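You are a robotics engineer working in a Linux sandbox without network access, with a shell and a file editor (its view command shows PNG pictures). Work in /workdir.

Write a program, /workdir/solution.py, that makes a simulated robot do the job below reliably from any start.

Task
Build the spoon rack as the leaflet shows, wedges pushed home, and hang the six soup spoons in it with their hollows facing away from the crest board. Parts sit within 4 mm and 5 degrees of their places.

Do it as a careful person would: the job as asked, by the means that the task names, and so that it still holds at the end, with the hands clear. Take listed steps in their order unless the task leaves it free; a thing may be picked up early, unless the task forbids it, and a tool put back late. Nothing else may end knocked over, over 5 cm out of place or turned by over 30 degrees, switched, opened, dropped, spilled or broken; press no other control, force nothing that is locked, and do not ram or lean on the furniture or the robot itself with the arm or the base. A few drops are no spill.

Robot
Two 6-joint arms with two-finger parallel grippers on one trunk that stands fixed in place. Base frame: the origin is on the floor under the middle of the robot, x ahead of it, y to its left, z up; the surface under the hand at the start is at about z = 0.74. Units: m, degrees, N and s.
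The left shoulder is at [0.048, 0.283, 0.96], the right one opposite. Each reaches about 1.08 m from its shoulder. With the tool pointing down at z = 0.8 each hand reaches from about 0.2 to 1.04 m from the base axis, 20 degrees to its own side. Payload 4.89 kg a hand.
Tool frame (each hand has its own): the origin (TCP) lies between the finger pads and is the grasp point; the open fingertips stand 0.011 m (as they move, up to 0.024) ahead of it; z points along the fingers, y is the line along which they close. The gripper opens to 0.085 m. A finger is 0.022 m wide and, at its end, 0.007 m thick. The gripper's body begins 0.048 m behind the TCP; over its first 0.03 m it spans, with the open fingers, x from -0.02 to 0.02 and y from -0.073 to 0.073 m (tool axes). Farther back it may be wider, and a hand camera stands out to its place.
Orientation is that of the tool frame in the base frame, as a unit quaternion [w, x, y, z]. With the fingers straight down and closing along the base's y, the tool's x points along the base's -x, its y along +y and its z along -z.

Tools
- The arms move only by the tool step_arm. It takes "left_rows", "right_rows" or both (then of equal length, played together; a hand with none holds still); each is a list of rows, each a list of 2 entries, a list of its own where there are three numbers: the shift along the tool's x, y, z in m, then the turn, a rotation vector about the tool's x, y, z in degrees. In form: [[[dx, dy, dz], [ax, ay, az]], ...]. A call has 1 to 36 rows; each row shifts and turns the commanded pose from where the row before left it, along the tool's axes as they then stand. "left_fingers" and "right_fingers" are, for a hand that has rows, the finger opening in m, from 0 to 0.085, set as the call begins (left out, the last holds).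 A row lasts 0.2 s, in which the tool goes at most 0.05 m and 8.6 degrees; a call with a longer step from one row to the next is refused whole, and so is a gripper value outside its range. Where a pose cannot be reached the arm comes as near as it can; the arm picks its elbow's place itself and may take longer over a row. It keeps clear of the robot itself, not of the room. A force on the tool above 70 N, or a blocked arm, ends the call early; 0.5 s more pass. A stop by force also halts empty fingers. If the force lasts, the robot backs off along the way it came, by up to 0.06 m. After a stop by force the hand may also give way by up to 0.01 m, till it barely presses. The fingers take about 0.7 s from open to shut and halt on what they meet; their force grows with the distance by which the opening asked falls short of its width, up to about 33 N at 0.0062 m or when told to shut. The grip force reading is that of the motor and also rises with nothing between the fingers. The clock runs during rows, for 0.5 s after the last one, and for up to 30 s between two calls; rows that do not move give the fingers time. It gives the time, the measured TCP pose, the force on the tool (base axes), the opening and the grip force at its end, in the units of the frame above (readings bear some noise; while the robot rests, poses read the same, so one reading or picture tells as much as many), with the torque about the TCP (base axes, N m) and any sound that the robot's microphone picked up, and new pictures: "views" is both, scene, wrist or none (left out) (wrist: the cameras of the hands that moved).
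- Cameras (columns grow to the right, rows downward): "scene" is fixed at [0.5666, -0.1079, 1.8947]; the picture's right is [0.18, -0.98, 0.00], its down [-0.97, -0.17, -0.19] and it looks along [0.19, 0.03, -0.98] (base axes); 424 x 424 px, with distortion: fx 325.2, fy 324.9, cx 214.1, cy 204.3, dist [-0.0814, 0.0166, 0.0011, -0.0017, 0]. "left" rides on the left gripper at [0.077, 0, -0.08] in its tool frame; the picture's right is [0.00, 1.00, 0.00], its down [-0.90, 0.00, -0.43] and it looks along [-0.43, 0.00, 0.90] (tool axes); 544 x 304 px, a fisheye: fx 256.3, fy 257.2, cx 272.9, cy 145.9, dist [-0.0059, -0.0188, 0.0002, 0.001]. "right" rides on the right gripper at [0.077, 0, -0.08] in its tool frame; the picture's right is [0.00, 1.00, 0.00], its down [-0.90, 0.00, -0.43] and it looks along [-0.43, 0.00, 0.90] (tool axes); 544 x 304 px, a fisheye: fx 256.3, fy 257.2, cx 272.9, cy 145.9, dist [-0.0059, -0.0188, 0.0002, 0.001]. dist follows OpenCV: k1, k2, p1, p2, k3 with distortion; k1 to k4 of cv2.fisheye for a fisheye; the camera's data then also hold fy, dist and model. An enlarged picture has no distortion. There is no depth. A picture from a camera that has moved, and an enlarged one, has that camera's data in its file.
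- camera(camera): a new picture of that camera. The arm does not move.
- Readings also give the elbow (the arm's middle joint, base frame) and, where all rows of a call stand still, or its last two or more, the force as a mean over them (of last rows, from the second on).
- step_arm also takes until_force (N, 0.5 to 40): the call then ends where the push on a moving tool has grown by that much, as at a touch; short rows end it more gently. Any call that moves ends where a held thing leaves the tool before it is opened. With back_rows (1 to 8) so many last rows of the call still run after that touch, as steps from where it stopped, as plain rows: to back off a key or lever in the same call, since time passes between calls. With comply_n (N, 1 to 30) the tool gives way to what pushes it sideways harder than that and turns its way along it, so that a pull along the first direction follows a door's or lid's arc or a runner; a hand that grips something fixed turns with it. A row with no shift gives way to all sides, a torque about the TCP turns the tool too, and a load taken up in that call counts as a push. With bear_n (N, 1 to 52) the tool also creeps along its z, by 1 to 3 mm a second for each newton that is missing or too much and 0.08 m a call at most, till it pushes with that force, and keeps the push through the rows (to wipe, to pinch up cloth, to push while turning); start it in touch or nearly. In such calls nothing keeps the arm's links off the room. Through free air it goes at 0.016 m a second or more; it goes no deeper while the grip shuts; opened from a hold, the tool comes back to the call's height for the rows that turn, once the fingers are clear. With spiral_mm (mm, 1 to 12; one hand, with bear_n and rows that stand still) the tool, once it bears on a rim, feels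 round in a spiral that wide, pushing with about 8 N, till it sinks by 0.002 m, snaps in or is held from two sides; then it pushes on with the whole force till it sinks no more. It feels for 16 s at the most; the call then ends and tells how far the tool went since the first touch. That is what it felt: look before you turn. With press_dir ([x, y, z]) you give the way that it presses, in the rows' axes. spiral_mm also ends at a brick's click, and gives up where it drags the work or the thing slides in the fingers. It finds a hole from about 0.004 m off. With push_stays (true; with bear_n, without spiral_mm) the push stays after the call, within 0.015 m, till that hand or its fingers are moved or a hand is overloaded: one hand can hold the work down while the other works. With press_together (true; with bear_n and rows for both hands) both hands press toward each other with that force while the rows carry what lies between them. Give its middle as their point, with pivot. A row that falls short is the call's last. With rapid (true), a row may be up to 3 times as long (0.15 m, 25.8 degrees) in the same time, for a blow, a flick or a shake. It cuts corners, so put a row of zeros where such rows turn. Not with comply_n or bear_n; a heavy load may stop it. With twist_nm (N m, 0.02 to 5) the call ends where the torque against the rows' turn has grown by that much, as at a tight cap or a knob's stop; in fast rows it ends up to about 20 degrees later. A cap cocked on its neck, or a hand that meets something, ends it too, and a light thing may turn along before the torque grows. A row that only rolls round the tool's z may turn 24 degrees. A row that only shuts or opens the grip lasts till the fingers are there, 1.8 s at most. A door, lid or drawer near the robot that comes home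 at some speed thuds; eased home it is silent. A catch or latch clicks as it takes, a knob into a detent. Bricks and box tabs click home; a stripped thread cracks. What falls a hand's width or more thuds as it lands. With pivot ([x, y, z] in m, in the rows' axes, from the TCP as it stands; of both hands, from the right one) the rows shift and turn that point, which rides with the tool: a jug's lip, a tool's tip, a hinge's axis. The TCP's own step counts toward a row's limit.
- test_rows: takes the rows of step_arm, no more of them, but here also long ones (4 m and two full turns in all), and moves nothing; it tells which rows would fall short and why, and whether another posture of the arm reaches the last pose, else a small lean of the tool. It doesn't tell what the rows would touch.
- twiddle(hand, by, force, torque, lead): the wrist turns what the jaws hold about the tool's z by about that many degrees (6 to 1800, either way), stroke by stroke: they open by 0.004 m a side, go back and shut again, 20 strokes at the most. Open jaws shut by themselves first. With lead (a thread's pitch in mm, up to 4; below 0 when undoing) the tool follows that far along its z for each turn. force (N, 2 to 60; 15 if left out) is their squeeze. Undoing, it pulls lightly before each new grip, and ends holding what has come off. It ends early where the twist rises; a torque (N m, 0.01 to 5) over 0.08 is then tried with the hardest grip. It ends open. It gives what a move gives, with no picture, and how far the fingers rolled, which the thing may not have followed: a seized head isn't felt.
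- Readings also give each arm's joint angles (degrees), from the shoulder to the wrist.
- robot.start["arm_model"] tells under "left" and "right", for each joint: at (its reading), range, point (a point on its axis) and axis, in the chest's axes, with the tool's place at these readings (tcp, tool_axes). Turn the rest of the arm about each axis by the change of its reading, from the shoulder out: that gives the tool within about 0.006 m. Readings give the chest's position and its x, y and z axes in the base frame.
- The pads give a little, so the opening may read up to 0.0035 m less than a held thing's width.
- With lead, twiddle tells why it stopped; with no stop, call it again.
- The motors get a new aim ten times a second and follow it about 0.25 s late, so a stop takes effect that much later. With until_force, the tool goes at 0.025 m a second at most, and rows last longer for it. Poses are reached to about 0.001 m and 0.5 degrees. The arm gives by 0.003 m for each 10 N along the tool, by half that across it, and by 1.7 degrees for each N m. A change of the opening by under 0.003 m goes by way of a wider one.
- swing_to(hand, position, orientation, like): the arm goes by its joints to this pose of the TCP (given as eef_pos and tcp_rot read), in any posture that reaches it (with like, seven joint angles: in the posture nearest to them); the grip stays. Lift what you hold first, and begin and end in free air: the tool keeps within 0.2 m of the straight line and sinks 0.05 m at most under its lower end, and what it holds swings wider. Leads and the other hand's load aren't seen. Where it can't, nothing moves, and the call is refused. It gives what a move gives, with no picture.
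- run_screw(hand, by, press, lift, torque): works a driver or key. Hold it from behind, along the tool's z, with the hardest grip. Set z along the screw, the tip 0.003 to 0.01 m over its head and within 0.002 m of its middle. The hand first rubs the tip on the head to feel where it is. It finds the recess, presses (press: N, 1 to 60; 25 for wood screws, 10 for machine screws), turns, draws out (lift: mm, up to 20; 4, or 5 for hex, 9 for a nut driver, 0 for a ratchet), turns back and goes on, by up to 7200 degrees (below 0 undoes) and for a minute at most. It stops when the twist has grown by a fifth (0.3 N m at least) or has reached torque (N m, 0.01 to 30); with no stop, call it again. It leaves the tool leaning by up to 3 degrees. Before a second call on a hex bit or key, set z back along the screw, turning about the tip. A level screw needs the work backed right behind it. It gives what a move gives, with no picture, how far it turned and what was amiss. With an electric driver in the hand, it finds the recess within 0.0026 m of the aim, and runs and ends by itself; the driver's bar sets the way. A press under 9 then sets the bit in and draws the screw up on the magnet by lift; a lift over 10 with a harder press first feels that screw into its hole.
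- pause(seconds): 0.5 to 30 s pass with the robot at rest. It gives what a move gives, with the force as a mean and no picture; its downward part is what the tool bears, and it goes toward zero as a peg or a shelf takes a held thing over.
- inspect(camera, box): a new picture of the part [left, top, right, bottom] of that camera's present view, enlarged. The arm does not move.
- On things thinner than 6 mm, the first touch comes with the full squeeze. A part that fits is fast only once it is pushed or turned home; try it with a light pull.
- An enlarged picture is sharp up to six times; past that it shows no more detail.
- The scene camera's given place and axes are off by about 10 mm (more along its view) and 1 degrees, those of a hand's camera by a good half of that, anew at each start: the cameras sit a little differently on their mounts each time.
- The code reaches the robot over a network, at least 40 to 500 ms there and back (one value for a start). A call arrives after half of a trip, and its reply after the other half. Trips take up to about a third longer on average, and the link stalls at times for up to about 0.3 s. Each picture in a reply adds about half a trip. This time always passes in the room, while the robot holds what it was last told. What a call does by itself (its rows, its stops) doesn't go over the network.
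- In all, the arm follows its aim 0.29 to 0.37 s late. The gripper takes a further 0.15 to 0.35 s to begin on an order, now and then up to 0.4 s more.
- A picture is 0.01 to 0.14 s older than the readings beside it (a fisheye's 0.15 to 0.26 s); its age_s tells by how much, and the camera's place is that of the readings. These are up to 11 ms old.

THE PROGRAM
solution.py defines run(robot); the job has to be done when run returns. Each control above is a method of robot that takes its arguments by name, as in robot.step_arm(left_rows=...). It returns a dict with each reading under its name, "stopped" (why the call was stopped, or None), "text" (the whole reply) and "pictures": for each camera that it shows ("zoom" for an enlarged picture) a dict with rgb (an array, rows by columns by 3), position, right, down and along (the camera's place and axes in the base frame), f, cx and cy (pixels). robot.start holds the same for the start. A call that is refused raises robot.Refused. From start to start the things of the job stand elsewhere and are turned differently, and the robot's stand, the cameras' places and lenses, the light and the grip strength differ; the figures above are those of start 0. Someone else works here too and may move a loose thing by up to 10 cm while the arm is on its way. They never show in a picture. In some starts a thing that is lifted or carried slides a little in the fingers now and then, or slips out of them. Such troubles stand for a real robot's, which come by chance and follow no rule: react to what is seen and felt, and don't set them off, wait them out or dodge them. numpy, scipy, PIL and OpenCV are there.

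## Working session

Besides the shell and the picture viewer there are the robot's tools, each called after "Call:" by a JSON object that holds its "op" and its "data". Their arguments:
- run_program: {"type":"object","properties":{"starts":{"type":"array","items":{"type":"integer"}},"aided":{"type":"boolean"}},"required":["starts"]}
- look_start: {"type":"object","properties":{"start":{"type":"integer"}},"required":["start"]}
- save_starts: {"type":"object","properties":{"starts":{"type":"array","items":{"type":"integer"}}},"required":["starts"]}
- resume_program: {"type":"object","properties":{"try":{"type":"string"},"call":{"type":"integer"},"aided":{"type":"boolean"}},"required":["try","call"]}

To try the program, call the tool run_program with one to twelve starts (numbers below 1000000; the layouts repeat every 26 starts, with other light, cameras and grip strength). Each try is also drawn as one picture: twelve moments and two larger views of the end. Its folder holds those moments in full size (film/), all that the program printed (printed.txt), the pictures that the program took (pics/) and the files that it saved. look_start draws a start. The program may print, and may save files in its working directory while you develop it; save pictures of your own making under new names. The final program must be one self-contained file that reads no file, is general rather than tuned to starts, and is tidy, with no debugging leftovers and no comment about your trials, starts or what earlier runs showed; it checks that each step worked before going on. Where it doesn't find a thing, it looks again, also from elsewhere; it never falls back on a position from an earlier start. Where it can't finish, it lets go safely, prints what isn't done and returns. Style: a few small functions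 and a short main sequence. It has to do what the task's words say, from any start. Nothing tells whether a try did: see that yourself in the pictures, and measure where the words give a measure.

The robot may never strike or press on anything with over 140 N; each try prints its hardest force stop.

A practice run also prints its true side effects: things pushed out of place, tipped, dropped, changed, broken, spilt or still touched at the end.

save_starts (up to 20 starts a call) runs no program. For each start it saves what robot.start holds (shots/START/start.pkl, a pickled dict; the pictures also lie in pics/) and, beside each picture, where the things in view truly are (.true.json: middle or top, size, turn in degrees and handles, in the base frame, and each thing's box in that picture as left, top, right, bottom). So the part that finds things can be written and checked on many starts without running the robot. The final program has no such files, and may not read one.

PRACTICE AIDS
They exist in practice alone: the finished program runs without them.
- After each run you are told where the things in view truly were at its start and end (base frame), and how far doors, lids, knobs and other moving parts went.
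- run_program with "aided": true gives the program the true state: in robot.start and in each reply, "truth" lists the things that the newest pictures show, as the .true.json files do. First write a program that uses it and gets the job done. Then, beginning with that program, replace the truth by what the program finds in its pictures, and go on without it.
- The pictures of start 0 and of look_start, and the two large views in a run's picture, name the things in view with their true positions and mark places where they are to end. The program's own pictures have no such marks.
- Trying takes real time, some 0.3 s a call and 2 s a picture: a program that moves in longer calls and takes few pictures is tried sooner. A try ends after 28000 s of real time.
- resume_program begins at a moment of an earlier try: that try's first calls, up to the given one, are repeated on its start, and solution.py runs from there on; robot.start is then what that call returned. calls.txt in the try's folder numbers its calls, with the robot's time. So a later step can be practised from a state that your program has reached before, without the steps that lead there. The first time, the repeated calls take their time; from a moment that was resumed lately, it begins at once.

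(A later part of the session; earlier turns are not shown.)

```bash
cd /workdir && cat tmp/d1.py; cat dev/build.sh; cat dev/debug.py
```

```text
# dry run of the whole plan with perfect perception on a kinematic fake robot
exec(open('/workdir/dev/load.py').read())
class Fit:
    def __init__(s,*a,**k): s.support=s.merit=1; s.seen=100; s.motion=np.eye(4); s.state=np.zeros(6)
    def place(s,x): pass
def best_fit(room,things,views,starts,spread,borne=False,pivot=None):
    things[0].pose=starts[0]
    return Fit()
def review(room,offset=0): pass
Hand.view=lambda self,p: type('V',(),dict(eye=carry(self.tool,MOUNT[:3,3]),tool=self.tool))
_grasp=grasp
def grasp(room,move,views):
    print('   %s %s %s %.1f %s'%(move.thing.shape.name[:7],move.hand.name[0],gname(move.grip),move.cost,'seat' if move.seat else 'to %s'%numbers(move.target)[[0,1,5]].round()),flush=True) if VERB else OUT.append('%s%s%.0f%s'%(move.thing.shape.name[:2],move.hand.name[0].upper(),move.cost,'' if move.seat else '>'))
    _grasp(room,move,views)
_shut=shut
def shut(room,move):
    g=move.hand.grip; move.hand.grip=lambda o: g(o or move.grip.width+.5)
    _shut(room,move); del move.hand.grip
def rake(room,thing):
    t=time.time(); o=sorted(rakes(room,thing),key=lambda o:o[0])[:1]
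_fill=fill
def fill(room,seat):
    try:
        try: _fill(room,seat)
        except Trouble as e:
            if 'no grip' not in str(e): raise
            _fill(room,seat)
    except Trouble as e:
        OUT.append('[%s]'%e)
        for h in room.hands: h.load=None
        if any(t.seat is seat for t in room.rack): return
        for t in room.things:
            if t.shape is seat.shape and not t.seat: t.pose=room.rack[0].pose@seat.pose; t.seat=seat; room.rack.append(t); break
def persist(room,step,*a):
    try: step(room,*a)
    except Trouble as e: OUT.append('[%s]'%e)
VERB=sys.argv[1]=='v'
_route=Hand.route
def route(self,goal,opening=0):
    t=time.time(); P=_route(self,goal,opening)
    if self.load and P and VERB:
        L=np.array([placed(inv(self.room.bench)@p@self.hold,self.load.shape.balls)[:,:3] for p in P]); k=np.linspace(0,len(P)-1,12).astype(int)
        print('       %.1fs n%d low'%(time.time()-t,len(P)),L[k,:,2].min(1).astype(int),'x',L[k,:,0].mean(1).astype(int))
    return P
Hand.route=route
def build(room,seats):
    for seat in empty_seats(room,seats): fill(room,seat)

for s in map(int,sys.argv[2:]):
    room=load_room(s); OUT=[]; t0=time.time(); orient=survey=lambda *a: None; Room0=Room; Room=lambda r: room
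    run(room.hands[0].robot); Room=Room0; print(s,'sim%.0f cpu%.0f'%(room.hands[0].robot.state['time_s'],time.time()-t0),' '.join(OUT),flush=True)
#!/bin/bash
# usage: dev/build.sh [extra files...]
cd /workdir; python - "$@" <<'P'
import glob,sys
parts=[open(f).read().strip('\n') for f in sorted(glob.glob('src/*.py'))+sys.argv[1:]]
open('solution.py','w').write('\n\n\n'.join(parts)+'\n')
P
python -m py_compile solution.py && wc -l solution.py; rm -rf __pycache__
import pickle, time as _time, traceback
np.set_printoptions(precision=1, suppress=True, linewidth=220)
LOG, PK = open("log.txt", "w"), open("log.pkl", "wb")
STATE = dict(room=None, calls=0, views=0)
def say(*a): LOG.write(" ".join(str(x) for x in a) + "\n"); LOG.flush()
def keep(**d): pickle.dump(d, PK); PK.flush()
SH = {"rack foot": FOOT, "rack side": SIDE, "rack shelf": SHELF, "wedge": WEDGE, "crest board": CREST, "short cherry soup spoon": SHORT_SPOON, "long ash soup spoon": LONG_SPOON}
def sname(shape): return shape.name + ("%d" % shape.high[1] if shape in UNDERLAYS else "")
def gname(g): return 'w%.0f at%s lean%.0f tw%.0f bank%d cam%s' % (g.width, (g.hold[:3, 3] + g.hold[:3, 2] * fingertip(g.width)).round().astype(int), tilt(g.hold @ pose(rx=180)), abs(numbers(g.pose @ inv(g.hold))[5]), g.bank, g.hold[:2, 0].round())
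_step = Hand.follow
def _logged(self, poses, opening=None, **options):
    STATE["room"] = self.room; STATE["calls"] += (len(poses) + 35) // 36
    if self.load and len(poses) > 7: say("     carry z", [int(carry(p @ self.hold, self.load.shape.centre)[2] - BENCH) for p in poses[::max(len(poses) // 10, 1)]])
    try: return _step(self, poses, opening, **options)
    finally:
        if options.get("views") is None:
            say("    ", self.name[0], "#%d t%.0f" % (STATE["calls"], self.reply["time_s"]), "n%d" % len(poses), "" if opening is None else "open %.1f" % opening, options or "", "at", self.tool[:3, 3],
                "err", self.tool[:3, 3] - self.aim[:3, 3], "%.1f" % apart(self.tool, self.aim)[1], "F", self.force, "w%.1f" % self.width,
                (self.reply["stopped"] or "")[:70], [l for l in self.reply["text"].split("\n") if "out of reach" in l] or "", self.reply.get("sound") or "")
Hand.follow = _logged
_view = Hand.view
def _viewed(self, picture):
    view = _view(self, picture)
    view.truth = self.reply.get("truth"); view.index = STATE["views"]; STATE["views"] += 1
    keep(picture=dict(picture, rgb=cv2.imencode(".png", picture["rgb"])[1]), tcp=view.tool[:3, 3], hand=self.name, width=self.width, bench=self.lens.bench, error=self.lens.error, truth=view.truth,
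         poses=[(sname(t.shape), t.pose) for t in self.room.things], load=self.load and self.room.things.index(self.load), frame=self.room.bench, length=self.room.length)
    return view
Hand.view = _viewed
def true_of(thing, views):
    found = [t for v in views[-1:] for t in (getattr(v, "truth", None) or []) if SH.get(t["name"]) is thing.shape]
    if not found: return ""
    t = min(found, key=lambda t: norm(np.array(t["centre"]) * 1000 - thing.centre))
    turn = (t["yaw"] - yaw(thing.pose) + 90) % 180 - 90
    return "TRUE-belief %s yaw %.1f tilt %.0f/%.0f" % (np.array(t["centre"]) * 1000 - thing.centre, turn, t["tilt"], tilt(thing.pose))
_fit = Fit.__init__
def _fitted(self, things, views, *a, **k):
    _fit(self, things, views, *a, **k)
    if STATE.get("verbose"):
        t = things[0]
        say("   fit", t.shape.name + "+" * (len(things) > 1), [getattr(v, "index", -1) for v in views], "sup %.2f seen %.0f" % (self.support, self.seen), self.state, true_of(t, views),
            "roll %.0f afloat %.1f" % (roll(t.pose), afloat(STATE["room"], t)) if t.shape.bowl and tilt(t.pose) < 70 else "")
        keep(index=getattr(views[-1], "index", -1), fitted=[(sname(t.shape), t.pose) for t in things])
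Fit.__init__ = _fitted
def _wrap(name, describe=lambda *a: "", verbose=None):
    inner = globals()[name]
    def outer(*a, **k):
        say("==" if name in ("fill", "place_foot", "review", "build") else " -", name, describe(*a), "#%d cpu%.0f" % (STATE["calls"], _time.process_time()))
        before = STATE.get("verbose")
        if verbose is not None: STATE["verbose"] = verbose
        try: return inner(*a, **k)
        except Trouble as e:
            if name in ("build", "place_foot", "review"): say("!! TROUBLE", e)
            raise
        finally:
            STATE["verbose"] = before
            if name == "review": save_room(a[0], "room_review%d.pkl" % STATE["calls"]); say("  found", " ".join("%s%s" % (t.shape.name[:2], t.centre.round().astype(int)) for t in a[0].things if t.shape in LOOSE and not t.seat))
    globals()[name] = outer
_wrap("fill", lambda room, seat: "%d %s" % (SEATS.index(seat), seat.name), True)
_wrap("place_foot", verbose=True); _wrap("build", verbose=True); _wrap("review", verbose=False)
_wrap("locate", lambda room, thing, hand: "%s %s" % (thing.shape.name, thing.centre))
_wrap("grasp", lambda room, m, v: "%s %s %s cost %.1f %s" % (m.thing.shape.name, m.hand.name, gname(m.grip), m.cost, "to seat" if m.seat else "to %s" % numbers(m.target)[[0, 1, 5]]))
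_wrap("verify", lambda room, t, v: t.shape.name); _wrap("peck", lambda room, m, a, b: "%s %s" % (a, b))
for _n in ("insert", "put_down", "drag", "push_home", "finish", "regrip"): _wrap(_n)
def rack_truth(views, shape):
    T = views and views[-1].truth or []
    foot = [t for t in T if t["name"] == "rack foot"]
    if not foot: return
    room = STATE["room"]; site = min((pose(*np.array(foot[0]["centre"]) * 1000 + 11 * Z, rz=foot[0]["yaw"] + a) for a in (0, 180)), key=lambda p: apart(p, room.rack[0].pose)[1])
    say("  TRUE rack:", " ".join("%s%s y%.0f t%.0f" % (t["name"].split()[-1][:2], carry(inv(site), np.array(t["centre"]) * 1000), (t["yaw"] - yaw(site) + 180) % 360 - 180, t["tilt"]) for t in T if SH.get(t["name"]) is shape and t["centre"][2] > 0.8 and abs(carry(inv(site), np.array(t["centre"]) * 1000)[0]) < 150))
_verify = verify
def verify(room, thing, views):
    try: return _verify(room, thing, views)
    finally: rack_truth(views, thing.shape)
def save_room(room, name):
    pickle.dump(dict(bench=room.bench, length=room.length, clutter=room.layers[1][0].values < 0, things=[(sname(t.shape), t.pose) for t in room.things], seats=[SEATS.index(t.seat) if t.seat else None for t in room.things], ready=[h.lens.calibrated for h in room.hands]), open(name, "wb"))
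_survey = survey
def survey(room):
    try: _survey(room)
    except Trouble as e: say("!! TROUBLE", e); raise
    save_room(room, "room.pkl")
    say("explored", [(t.shape.name[:2]) for t in room.things], [(h.lens.calibrated, h.lens.error) for h in room.hands])
_run = run
def run(robot):
    try: _run(robot)
    except Exception as e:
        say("!! ENDED", traceback.format_exc()); print("ENDED", repr(e)[:200])
    finally: say("end cpu%.0f" % _time.process_time())
SKIP = set()
_empty = empty_seats
def empty_seats(room, seats): return [s for s in _empty(room, seats) if s not in SKIP]
def persist(room, step, *arguments):
    setbacks = []
    while True:
        try:
            if setbacks and step is not survey: review(room, (0, 120, 250)[len(setbacks) % 3])
            return step(room, *arguments)
        except Trouble as trouble:
            setbacks.append((len(room.rack), len(SKIP)))
            if setbacks.count(setbacks[-1]) > 3:
                seat = (empty_seats(room, arguments[0]) + [None])[0] if arguments else None
                if not seat or seat.shape not in SMALL or room.loads() or len(SKIP) > 1: raise
                SKIP.add(seat); say("!! SKIPPED", seat.name)

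def tilt(transform):
    return np.degrees(np.arccos(np.clip(transform[2, 2], -1, 1)))
```

```bash
cd /workdir && export OMP_NUM_THREADS=1 OPENBLAS_NUM_THREADS=1 && time timeout 560 python tmp/d1.py q 1 16 13 11; nproc; free -m
```

```text
the rack is built and the spoons hang in it
1 sim854 cpu36 siL0 siL0 shL0 shL0 weL1 weL1 weL0 weL4> weL0 crL0 loL0 loL0 loL3> loL0 shL0 shL1 shL4> shL1
the rack is built and the spoons hang in it
16 sim857 cpu38 siL0 siL0 shL0 shL0 weL1 weL4> weL1 weL3> weL0 weL6> weL0 crL0 loL0 loL1 loL0 shL0 shL3 shL4> shL2
the rack is built and the spoons hang in it
13 sim907 cpu49 weR4> siR0 siR0 shR0 shR0 weR1 weR2 weR3> weR0 weR3> weR0 crR0 loR0 loR0 loR6> loR0 shR2 shR2> shR0 shR5> shR1
the rack is built and the spoons hang in it
11 sim945 cpu35 siR0 siL0 shL0 shR0 weR1 weL1 weL3> weR0 weL0 crL2 loR0 loR0 loR7> loL0 shR3> shR0 shR5> shR0 shR5> shR1
1
               total        used        free      shared  buff/cache   available
Mem:            3984         349        3518          13         363        3635
Swap:              0           0           0
real	2m41.343s
user	2m37.880s
sys	0m3.002s
```

```bash
cd /workdir && cat src/80_tasks.py src/90_main.py
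```

```text
# ---------------------------------------------------------------- handling a part

def fit_loose(room, thing, views, starts, spread):
    """Fits a loose part; one that seems to lie level on the bench or on a rest's rails is laid quite flat there."""
    spoon = thing.shape.bowl > 0
    fit = best_fit(room, [thing], views, starts, spread, spoon)
    lying = laid(thing.shape, thing.pose, 14 * (spoon and thing.centre[2] > BENCH + 16))
    height = thing.centre[2] - carry(lying, thing.shape.centre)[2]
    favour = 0.2 - 0.02 * abs(height) - 0.008 * apart(lying, thing.pose)[1]
    if favour > 0.02:
        level = best_fit(room, [thing], views, [lying], np.array(LEVEL) / 4, spoon, shifted(pose(), thing.centre))
        fit = level if level.merit + favour > fit.merit else fit
        fit.place(fit.state)
    if spoon:
        thing.pose = shifted(thing.pose, -Z * np.clip(afloat(room, thing), -1.5, 2))
    thing.awry = abs(roll(thing.pose)) > 12
    return fit


def locate(room, thing, hands):
    """Looks at a thing from two sides and corrects its pose; returns the views."""
    views, known = [], thing.pose
    for _ in range(2):
        views.append(look_at(hands, thing.centre, 130 + thing.shape.radius, views))
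    if thing in room.rack:
        fit = best_fit(room, room.rack, views, [flat(start, FOOT.thick) for start in slid(thing)], LEVEL)
    elif thing in room.stock:
        Fit(room.stock, views, LEVEL, room.things)
        known, fit = thing.pose, Fit([thing], views, (0.5, 0.5, 0.3, 0.3, 0.3, 0.3), room.things)
    elif thing.shape in FOOTPRINTS:
        fit = best_fit(room, [thing], views, variants(room, thing), LEVEL)
    else:
        for base, rails in zip(room.things, room.things[1:]):
            if base.shape in RESTS and base.distance(thing.centre) < 100:
                Fit([base, rails], views, GUESSES[base.shape][1], room.things)
        fit = fit_loose(room, thing, views, variants(room, thing), leeway(room, thing.shape))
        if thing.shape is SHELF:
            best_fit(room, [thing], views, [known] + [thing.pose @ pose(z=z) for z in (-12, 0, 12)], [1] * 6)
            fit = best_fit(room, [thing], views, slid(thing), (5, 0.5, 0.5, 0.3, 0.3, 0.3))
    if fit.support < (0.42 if thing.shape.bowl else 0.5):
        thing.pose = known
        if thing.shape in LOOSE:
            room.things = room.without(thing)
        else:
            room.dropped.add(thing.shape)
        raise Trouble(f"the {thing.shape.name} is not where it was")
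    return views


def grasp(room, move, views):
    """Grips a thing, after a last look from close by."""
    hand, thing, grip = move.hand, move.thing, move.grip
    hand.go(thing.pose @ grip.pose @ pose(z=-BACK), grip.opening)
    view = hand.look()
    last = Fit([Thing(thing.shape, thing.pose)], [view], (1, 1, 1, 0.7, 0.7, 0.7), room.without(thing))
    if last.seen > 10 and last.support < 0.3:
        raise Trouble(f"the {thing.shape.name} has been moved")
    if thing in room.rack:
        Fit([thing], views + [view], np.array(LEVEL) / 6, room.things)
    elif thing.shape in LOOSE:
        fit_loose(room, thing, views + [view], [thing.pose], [1.5] * 6)
    goal = thing.pose @ grip.pose
    if not (hand.settle(goal @ pose(z=-14), 0.5 if thing.shape is FOOT else 1, pose(z=20))
            or hand.shift(goal[:3, 2] * 14, 3, until_force=5)):
        hand.settle(goal, 1, pose(z=20))
    shut(room, move)


def shut(room, move):
    """Shuts the fingers on the thing that lies between them, and checks that they hold it."""
    hand, thing, grip, goal = move.hand, move.thing, move.grip, move.thing.pose @ move.grip.pose
    short = (inv(hand.tool) @ goal)[2, 3] > 3.5
    if not short:
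        hand.grip(0)
    least = grip.width if thing.shape is WEDGE and not grip.rough else grip.width - 5
    if short or not least < hand.width < grip.width + (9 if grip.rough else 4):
        room.misses.append(goal)
        hand.release(grip.opening)
        raise Trouble(f"the fingers did not get hold of the {thing.shape.name}")
    hand.adopt(thing, grip)
    thing.origin, thing.awry = thing.pose, thing.awry or grip.rough
    room.stock = [other for other in room.stock if other is not thing]


def nudge(room, thing):
    """Pushes a small part that is hard to grip into a better pose, if there is a way; it must then be found anew."""
    worth = taking(room, room.things, thing).min() - (0.5 if thing.centre[2] < BENCH + 10 else 7)
    options = [option for hand in room.working() for lever in (-0.8, -0.3, 0.3, 0.8) if worth > 4
               for option in nudges(room, hand, thing, lever) if option[0] < worth]
    if options:
        _, hand, tool, shift = min(options, key=lambda option: option[0])
        hand.grip(0)
        hand.go(shifted(tool, 25 * Z))
        if not (hand.settle(shifted(tool, 12 * Z), 1) or hand.settle(tool, 1)):
            hand.shift(shift, 3, until_force=4)
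        hand.shift(25 * Z, 5)
        room.things = room.without(thing)
        raise Trouble(f"the {thing.shape.name} had to be pushed clear")


def take(room, plan, move):
    """Takes a thing up, unless it is held already; plan gives the move anew once the thing has been looked at."""
    thing, views = move.thing, []
    if thing not in room.loads():
        views = locate(room, thing, [move.hand] if np.isfinite(move.cost) else room.working())
        if thing.shape in SMALL:
            nudge(room, thing)
        move = plan(thing)
    if np.isinf(move.cost):
        raise Trouble(f"no grip brings the {thing.shape.name} nearer to its place")
    if views:
        grasp(room, move, views)
        if not at_seat(room, move):
            move.hand.shift(LIFT, 6)
    return move


def put_down(hand, target):
    """Lowers the load at a pose till it is borne, and lets go."""
    thing, goal = hand.load, target @ inv(hand.hold)
    hand.go(shifted(goal, LIFT))
    hand.shift(Z * (goal[2, 3] - hand.tool[2, 3] - 2), 3, until_force=3)
    hand.release(hand.grasp.width + 22)
    thing.pose = laid(thing.shape, target) if thing.shape in LOOSE else target
    thing.awry, thing.relays = False, thing.relays + 1


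def check_hold(room, hand, view):
    """Corrects a shelf's pose in the hand from a view of it."""
    thing, fits = hand.load, []
    for spread in ((2, 0.4, 2, 1.5, 2.5, 1.5), (5, 0.6, 5, 2, 9, 2)):
        thing.pose = hand.tool @ hand.hold
        fits.append(Fit([thing], [view], spread, room.things, hand.tool))
    fit = fits[1] if fits[1].support > fits[0].support + 0.12 else fits[0]
    fit.place(fit.state)
    if fit.support > 0.5:
        hand.hold = inv(hand.tool) @ thing.pose
    thing.pose = hand.tool @ hand.hold


def askew(room, hand, view):
    """Whether the view shows that a small part has turned in the fingers."""
    thing, spread = hand.load, (0.7, 0.4, 0.7, 1, 5 if hand.load.shape.bowl else 1.5, 1)
    fit = Fit([Thing(thing.shape, thing.pose)], [view], spread, room.without(thing), hand.tool @ pose(z=17))
    return fit.seen > 20 and (fit.support < 0.48 or abs(fit.state[4]) > 5)


def check_rack(room, views, spread):
    """Corrects the rack's pose from views of its boards, or of the foot alone till both sides stand."""
    boards = [thing for thing in room.rack if thing.shape not in SMALL] if len(room.rack) > 2 else room.rack[:1]
    fit = Fit(boards, views, np.array(LEVEL) * spread / LEVEL[0], room.things)
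    if fit.seen * fit.support < 110 or fit.support < 0.33:
        fit.place(np.zeros(6))
    if fit.seen > 30 and fit.support < 0.33:
        raise Trouble("the rack is not where it was")
    for thing in room.rack:
        thing.pose = thing.pose if thing in boards else fit.motion @ thing.pose


def seated_tool(room, move, hold, shift):
    """The tool's pose with the move's part, so held, at this shift from where it is to be let go."""
    return room.rack[0].pose @ pose(*shift) @ move.seat.release @ move.target @ inv(hold)


def at_seat(room, move):
    """Whether the load is the crest board in or on its forks; lifted from there, it may jam and take the rack along."""
    hand = move.hand
    return move.thing.shape is CREST and apart(hand.tool, seated_tool(room, move, hand.hold, 0 * Z))[0] < 52


def standing_out(room, move):
    """How far each point of the load is yet from where it is to be let go, along its way in."""
    site, seat = room.rack[0].pose, move.seat
    return carry(move.thing.pose - site @ seat.release @ move.target, seat.shape.balls[:, :3]) @ site[:3, :3] @ seat.out


def peck(room, move, along, across):
    """Pushes the load at its seat's opening, shifted so far along and across the pads; tells whether it went in."""
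    hand, seat, view = move.hand, move.seat, move.hand.look()
    if seat.shape is SHELF:
        check_hold(room, hand, view)
    elif seat.shape in SMALL and askew(room, hand, view):
        move.thing.awry = True
        raise Trouble(f"the {seat.shape.name} has turned in the fingers")
    check_rack(room, [view], 1.5)
    goal, out = seated_tool(room, move, hand.hold, 0 * Z), room.rack[0].pose[:3, :3] @ seat.out
    aside = 3 * Z if seat.shape is WEDGE else np.cross(goal[:3, 1], out) * along
    points = carry(hand.hold, seat.shape.balls[:, :3])
    lead = points @ goal[:3, :3].T @ out
    tip = pose(*points[lead < lead.min() + 1].mean(0))
    start = min(seat.depth + 7, standing_out(room, move).mean() + 1)
    if not hand.settle(shifted(goal, out * start + aside + goal[:3, 1] * across), tip=tip):
        if seat.shape is WEDGE:
            hand.shift(-7.5 * Z, 0.5, until_force=1.5)
        hand.shift(-14 * out, 1.5, until_force=min(seat.force, 5))
        if seat.shape is SHELF:
            check_hold(room, hand, hand.look())
    if standing_out(room, move).max() < seat.depth - (1 if seat.shape is SIDE else 3):
        hand.shift(-out * (standing_out(room, move).mean() + seat.beyond), 2, until_force=seat.force)
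        if seat.shape is SHELF or standing_out(room, move).max() < (20 if seat.shape is CREST else 8):
            return True
    hand.shift(out * max(seat.depth + 12 - standing_out(room, move).min() if seat.shape is not CREST else 0, 8), 6)
    return False


def regrip(room, move):
    """Stands a side on the foot beside its slot, or the crest board on the forks, and grips it anew.

    That undoes any sliding in the fingers, which is hard to measure on a board that is seen edge on.
    Tells whether the crest board has gone into the forks instead.
    """
    hand, thing, seat, grip = move.hand, move.thing, move.seat, move.grip
    aside, heights = (-0.12 * seat.pose[:3, 3], (20,)) if seat.shape is SIDE else (0 * X, (0, 15, 25, 40))
    if not at_seat(room, move):
        hand.shift(LIFT, 6)
        hand.hold = inv(grip.hold) @ pose(z=-45)
        above = seated_tool(room, move, hand.hold, aside + (seat.depth + 10) * Z)
        hand.go(above)
        hand.settle(above, 1)
    hand.shift(-(seat.depth + 63 - heights[0]) * Z, 2.5, until_force=2.5)
    hand.load, along = None, abs(seat.shape.plane[:3, 0])
    hand.grip(grip.width + 5)
    starts = [room.rack[0].pose @ pose(*aside + height * Z) @ seat.pose @ move.target for height in heights]
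    view = hand.look()
    check_rack(room, [view], 4)
    best_fit(room, [thing], [view], starts, np.r_[(0.7 + 7 * along) * (1, 1, 0.01), along + 0.01])
    if seat.shape is CREST and standing_out(room, move).mean() < 20:
        return True
    hand.settle(thing.pose @ grip.pose, 1)
    shut(room, move)
    hand.shift(Z * (12 if seat.shape is SIDE else 3), 4)
    return False


def feel_in(room, move):
    """Carries the load to its seat and feels for the opening; tells whether it went in."""
    hand, seat = move.hand, move.seat
    stage = seated_tool(room, move, hand.hold, seat.stage)
    if seat.shape in LOOSE:
        hand.go(stage)
    elif (at_seat(room, move) or not hand.go(stage, until_force=2.5)) and peck(room, move, 0, 0):
        return True
    for count, shifts in enumerate(seat.pecks):
        if seat.shape in FOOTPRINTS and count % 3 == 0 and regrip(room, move) or peck(room, move, *shifts):
            return True
    return False


def insert(room, move):
    """Brings the load into its seat and lets go."""
    hand, thing, seat = move.hand, move.thing, move.seat
    if not feel_in(room, move):
        hand.shift(room.rack[0].pose[:3, :3] @ (seat.stage - seat.out * (seat.depth + 12)))
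        thing.awry = seat.shape in LOOSE
        room.dropped.add(seat.shape)
        raise Trouble(f"{seat.name} did not go in")
    hand.load, thing.pose, thing.seat = None, room.rack[0].pose @ seat.pose @ move.target, seat
    room.rack.append(thing)
    if seat.shape is WEDGE:
        hand.grip(move.grip.width + seat.spare)
        push_home(room, move)
    else:
        hand.release(move.grip.width + seat.spare)


def behind(room, move, distance):
    """The tool's pose with the shut fingers this far from touching the move's part in its seat."""
    hold, out = inv(move.grip.hold), move.seat.out
    tools = np.array([seated_tool(room, move, hold, far * out - 2 * Z) for far in range(-30, 90)])
    balls = placed(tools, gripper_balls(0))
    touching = (move.thing.distance(balls[..., :3]) < balls[..., 3]).any(1)
    return shifted(tools[np.flatnonzero(touching)[-1]], room.rack[0].pose[:3, :3] @ out * distance)


def push_home(room, move):
    """Pushes on a part in its seat with the shut fingers till it is tight."""
    hand, out = move.hand, room.rack[0].pose[:3, :3] @ move.seat.out
    if not hand.settle(behind(room, move, 28), 1, pose(z=20)):
        hand.grip(0)
        hand.shift(-33 * out, 1, until_force=7 if move.seat.shape is WEDGE else 20)
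    hand.shift(12 * out, 4)
    hand.shift(-BACK * hand.aim[:3, 2], 10)


# ---------------------------------------------------------------- checking the work

def unseat(room, thing, where):
    room.rack.remove(thing)
    thing.pose, thing.seat, thing.awry = where, None, False


def sight(room, thing, views):
    """The pose of a part in its seat and how far it stands out, by these views and as many more as it takes to tell."""
    for more in range(4):
        for _ in range(max(2 - len(views), more > 0)):
            views.append(look_at(room.working(), thing.centre, 230, views[-3:]))
            check_rack(room, views[-2:], 3)
        seated, fit = thing.pose, fit_seated(room, thing, thing.seat, views[-2:])
        where, thing.pose = thing.pose, seated
        proud = 0 if thing.shape.bowl else (where - seated)[:3, 3] @ room.rack[0].pose[:3, :3] @ thing.seat.out
        thing.awry = proud > 2.2
        if fit.support > 0.5 and (not thing.awry and fit.seen > 35 or more > 1):
            return where, proud
    unseat(room, thing, thing.origin)
    room.dropped.add(thing.shape)
    raise Trouble(f"the {thing.shape.name} is not in its place")


def verify(room, thing, views):
    """Checks by eye that a part is in its seat, and pushes it home again if it stands out.

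    A crest board whose notches have missed the sides is left to be put in anew.
    """
    seat = thing.seat
    for attempt in range(4):
        where, proud = sight(room, thing, views)
        if thing.shape is CREST and proud > 6:
            unseat(room, thing, where)
        if not thing.awry or attempt == 3:
            break
        costs = GRIPS[seat.shape].costs + seating(room, room.without(thing), seat, room.rack[0].pose)
        move = Move(room, thing, costs, seat.shape.turns, seat)
        if np.isfinite(move.cost):
            move.hand.go(shifted(behind(room, move, 28), 25 * Z), 20)
            push_home(room, move)
        views.clear()


def review(room, offset=0):
    """Lays down a loose part that is held, looks the whole bench over again and finds all things anew."""
    for thing in room.loads():
        if thing.shape in LOOSE:
            move_aside(room, thing, room.things)
    views = overview(room, offset)
    for group in (room.rack, room.stock):
        starts = slid(group[0])
        if Fit(group, nearest(views, group[0], 4), LEVEL, room.things).support < 0.75:
            room.things = room.without(*group)
            starts += [where @ turn for _, where in guesses(room, group[0].shape, views)[:3] for turn in FOOT.turns]
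            room.things += group
            best_fit(room, group, nearest(views, group[0], 4), starts, LEVEL)
    if not room.loads():
        take_stock(room, views)


# ---------------------------------------------------------------- the steps of the job

def move_aside(room, thing, things):
    """Lays a loose part down at a spot that is free among these things; if it cannot get there, where it lay."""
    seat = next(seat for seat in empty_seats(room, SEATS) if seat.shape is thing.shape)
    plan = functools.partial(relay_move, room, seat, things)
    move = plan(thing)
    if np.isfinite(move.cost):
        move = take(room, plan, move)
    for hand in room.hands:
        if hand.load is thing:
            put_down(hand, move.target if np.isfinite(move.cost) else thing.origin)


def drag(room, way):
    """Drags the foot along as much of the way as one grip on the strip beside a slot allows."""
    foot, known = room.rack[0], GRIPS[FOOT]
    costs = known.costs + strains(room, room.without(foot), FOOT, way[:, None] @ known.poses, LIFT)
    costs = np.maximum.accumulate(costs)
    count = np.isfinite(costs).any((1, 2)).sum()
    if count < 2:
        raise Trouble("the foot cannot be dragged")
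    move = Move(room, foot, costs[count - 1:count], way[count - 1:])
    hand = move.hand
    grasp(room, move, locate(room, foot, [hand]))
    tools = [hand.aim, *way[1:count] @ inv(hand.hold) @ inv(hand.tool) @ hand.aim]
    hand.follow([tool for a, b in zip(tools, tools[1:]) for tool in between(a, b, 7, 2.5)])
    hand.release(move.grip.opening)
    locate(room, foot, [hand])


def place_foot(room):
    """Gets the foot to where all seats can be reached, with no small part in its way or shut in by the rack."""
    for _ in range(4):
        room.rack[0].pose = facing(room, room.rack[0].pose)
        way = way_to_site(room)
        passing = [Thing(FOOT, where) for where in way]
        things = built(facing(room, way[-1])) + passing + room.without(room.rack[0])
        swept = floor_plan(room, passing, False)
        for thing in small_things(room):
            blocking = len(way) > 1 and floor_gaps(room, swept, thing.shape, thing.pose) < 8
            shut_in = taking(room, things, thing).min() > 3 + taking(room, room.things, thing).min()
            if blocking or shut_in:
                move_aside(room, thing, things)
        if len(way) == 1:
            break
        drag(room, way)
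    room.rack[0].pose = facing(room, room.rack[0].pose)


def fill(room, seat):
    """Brings a part into a seat, by way of free spots on the bench if need be."""
    for _ in range(4):
        parts = room.loads() or [thing for thing in room.things if thing.shape is seat.shape and not thing.seat]
        if not parts:
            room.dropped.add(seat.shape)
            raise Trouble(f"{seat.name} was not found")
        move = take(room, functools.partial(best_move, room, seat), best_move(room, seat, *parts))
        if move.seat:
            insert(room, move)
            verify(room, move.thing, [move.hand.look()])
        else:
            put_down(move.hand, move.target)
        if move.thing.seat:
            return
    raise Trouble(f"{seat.name} could not be brought to its place")


def build(room, seats):
    """Checks all that is in the rack and fills those of these seats that are empty, till none is left."""
    while True:
        views = []
        for thing in [] if room.loads() else room.rack[1:]:
            verify(room, thing, views)
        if not empty_seats(room, seats):
            return
        for seat in empty_seats(room, seats):
            fill(room, seat)


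def persist(room, step, *arguments):
    """Does a step; after trouble, looks the bench over and takes it up again, eight times at most for one part."""
    setbacks = []
    while True:
        try:
            if setbacks and step is not survey:
                review(room, (0, 120, 250)[len(setbacks) % 3])
            return step(room, *arguments)
        except Trouble as trouble:
            setbacks.append(len(room.rack))
            if setbacks.count(len(room.rack)) > 8:
                raise
            print(f"{trouble}; looking again")


def finish(room):
    """Puts back what is still held, draws the hands clear and tells what is not done."""
    for hand in sorted(room.hands, key=Hand.resting):
        try:
            if hand.load:
                put_down(hand, hand.load.origin)
            hand.go(hand.rest)
        except (Trouble, hand.robot.Refused) as trouble:
            print(trouble)
    undone = [seat.name for seat in empty_seats(room, SEATS) + [thing.seat for thing in room.rack if thing.awry]]
    print("not in place: " + ", ".join(undone) if undone else "the rack is built and the spoons hang in it")
def run(robot):
    room = Room(robot)
    try:
        orient(room, robot.start["pictures"])
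        persist(room, survey)
        persist(room, place_foot)
        persist(room, build, SEATS[:4])
        persist(room, review)
        persist(room, build, SEATS[:8])
        persist(room, build, SEATS)
    except (Trouble, robot.Refused) as trouble:
        print("giving up:", trouble)
    finish(room)
```

```bash
cd /workdir && dev/build.sh && cp solution.py tmp/solution030.py && rm -rf tmp/src030 && cp -r src tmp/src030; df -h /workdir | tail -1; python -m pyflakes solution.py 2>&1 | head
```

```text
2026 solution.py
/dev/vda        252G  6.9G   75G   9% /
python3.13: No module named pyflakes
```

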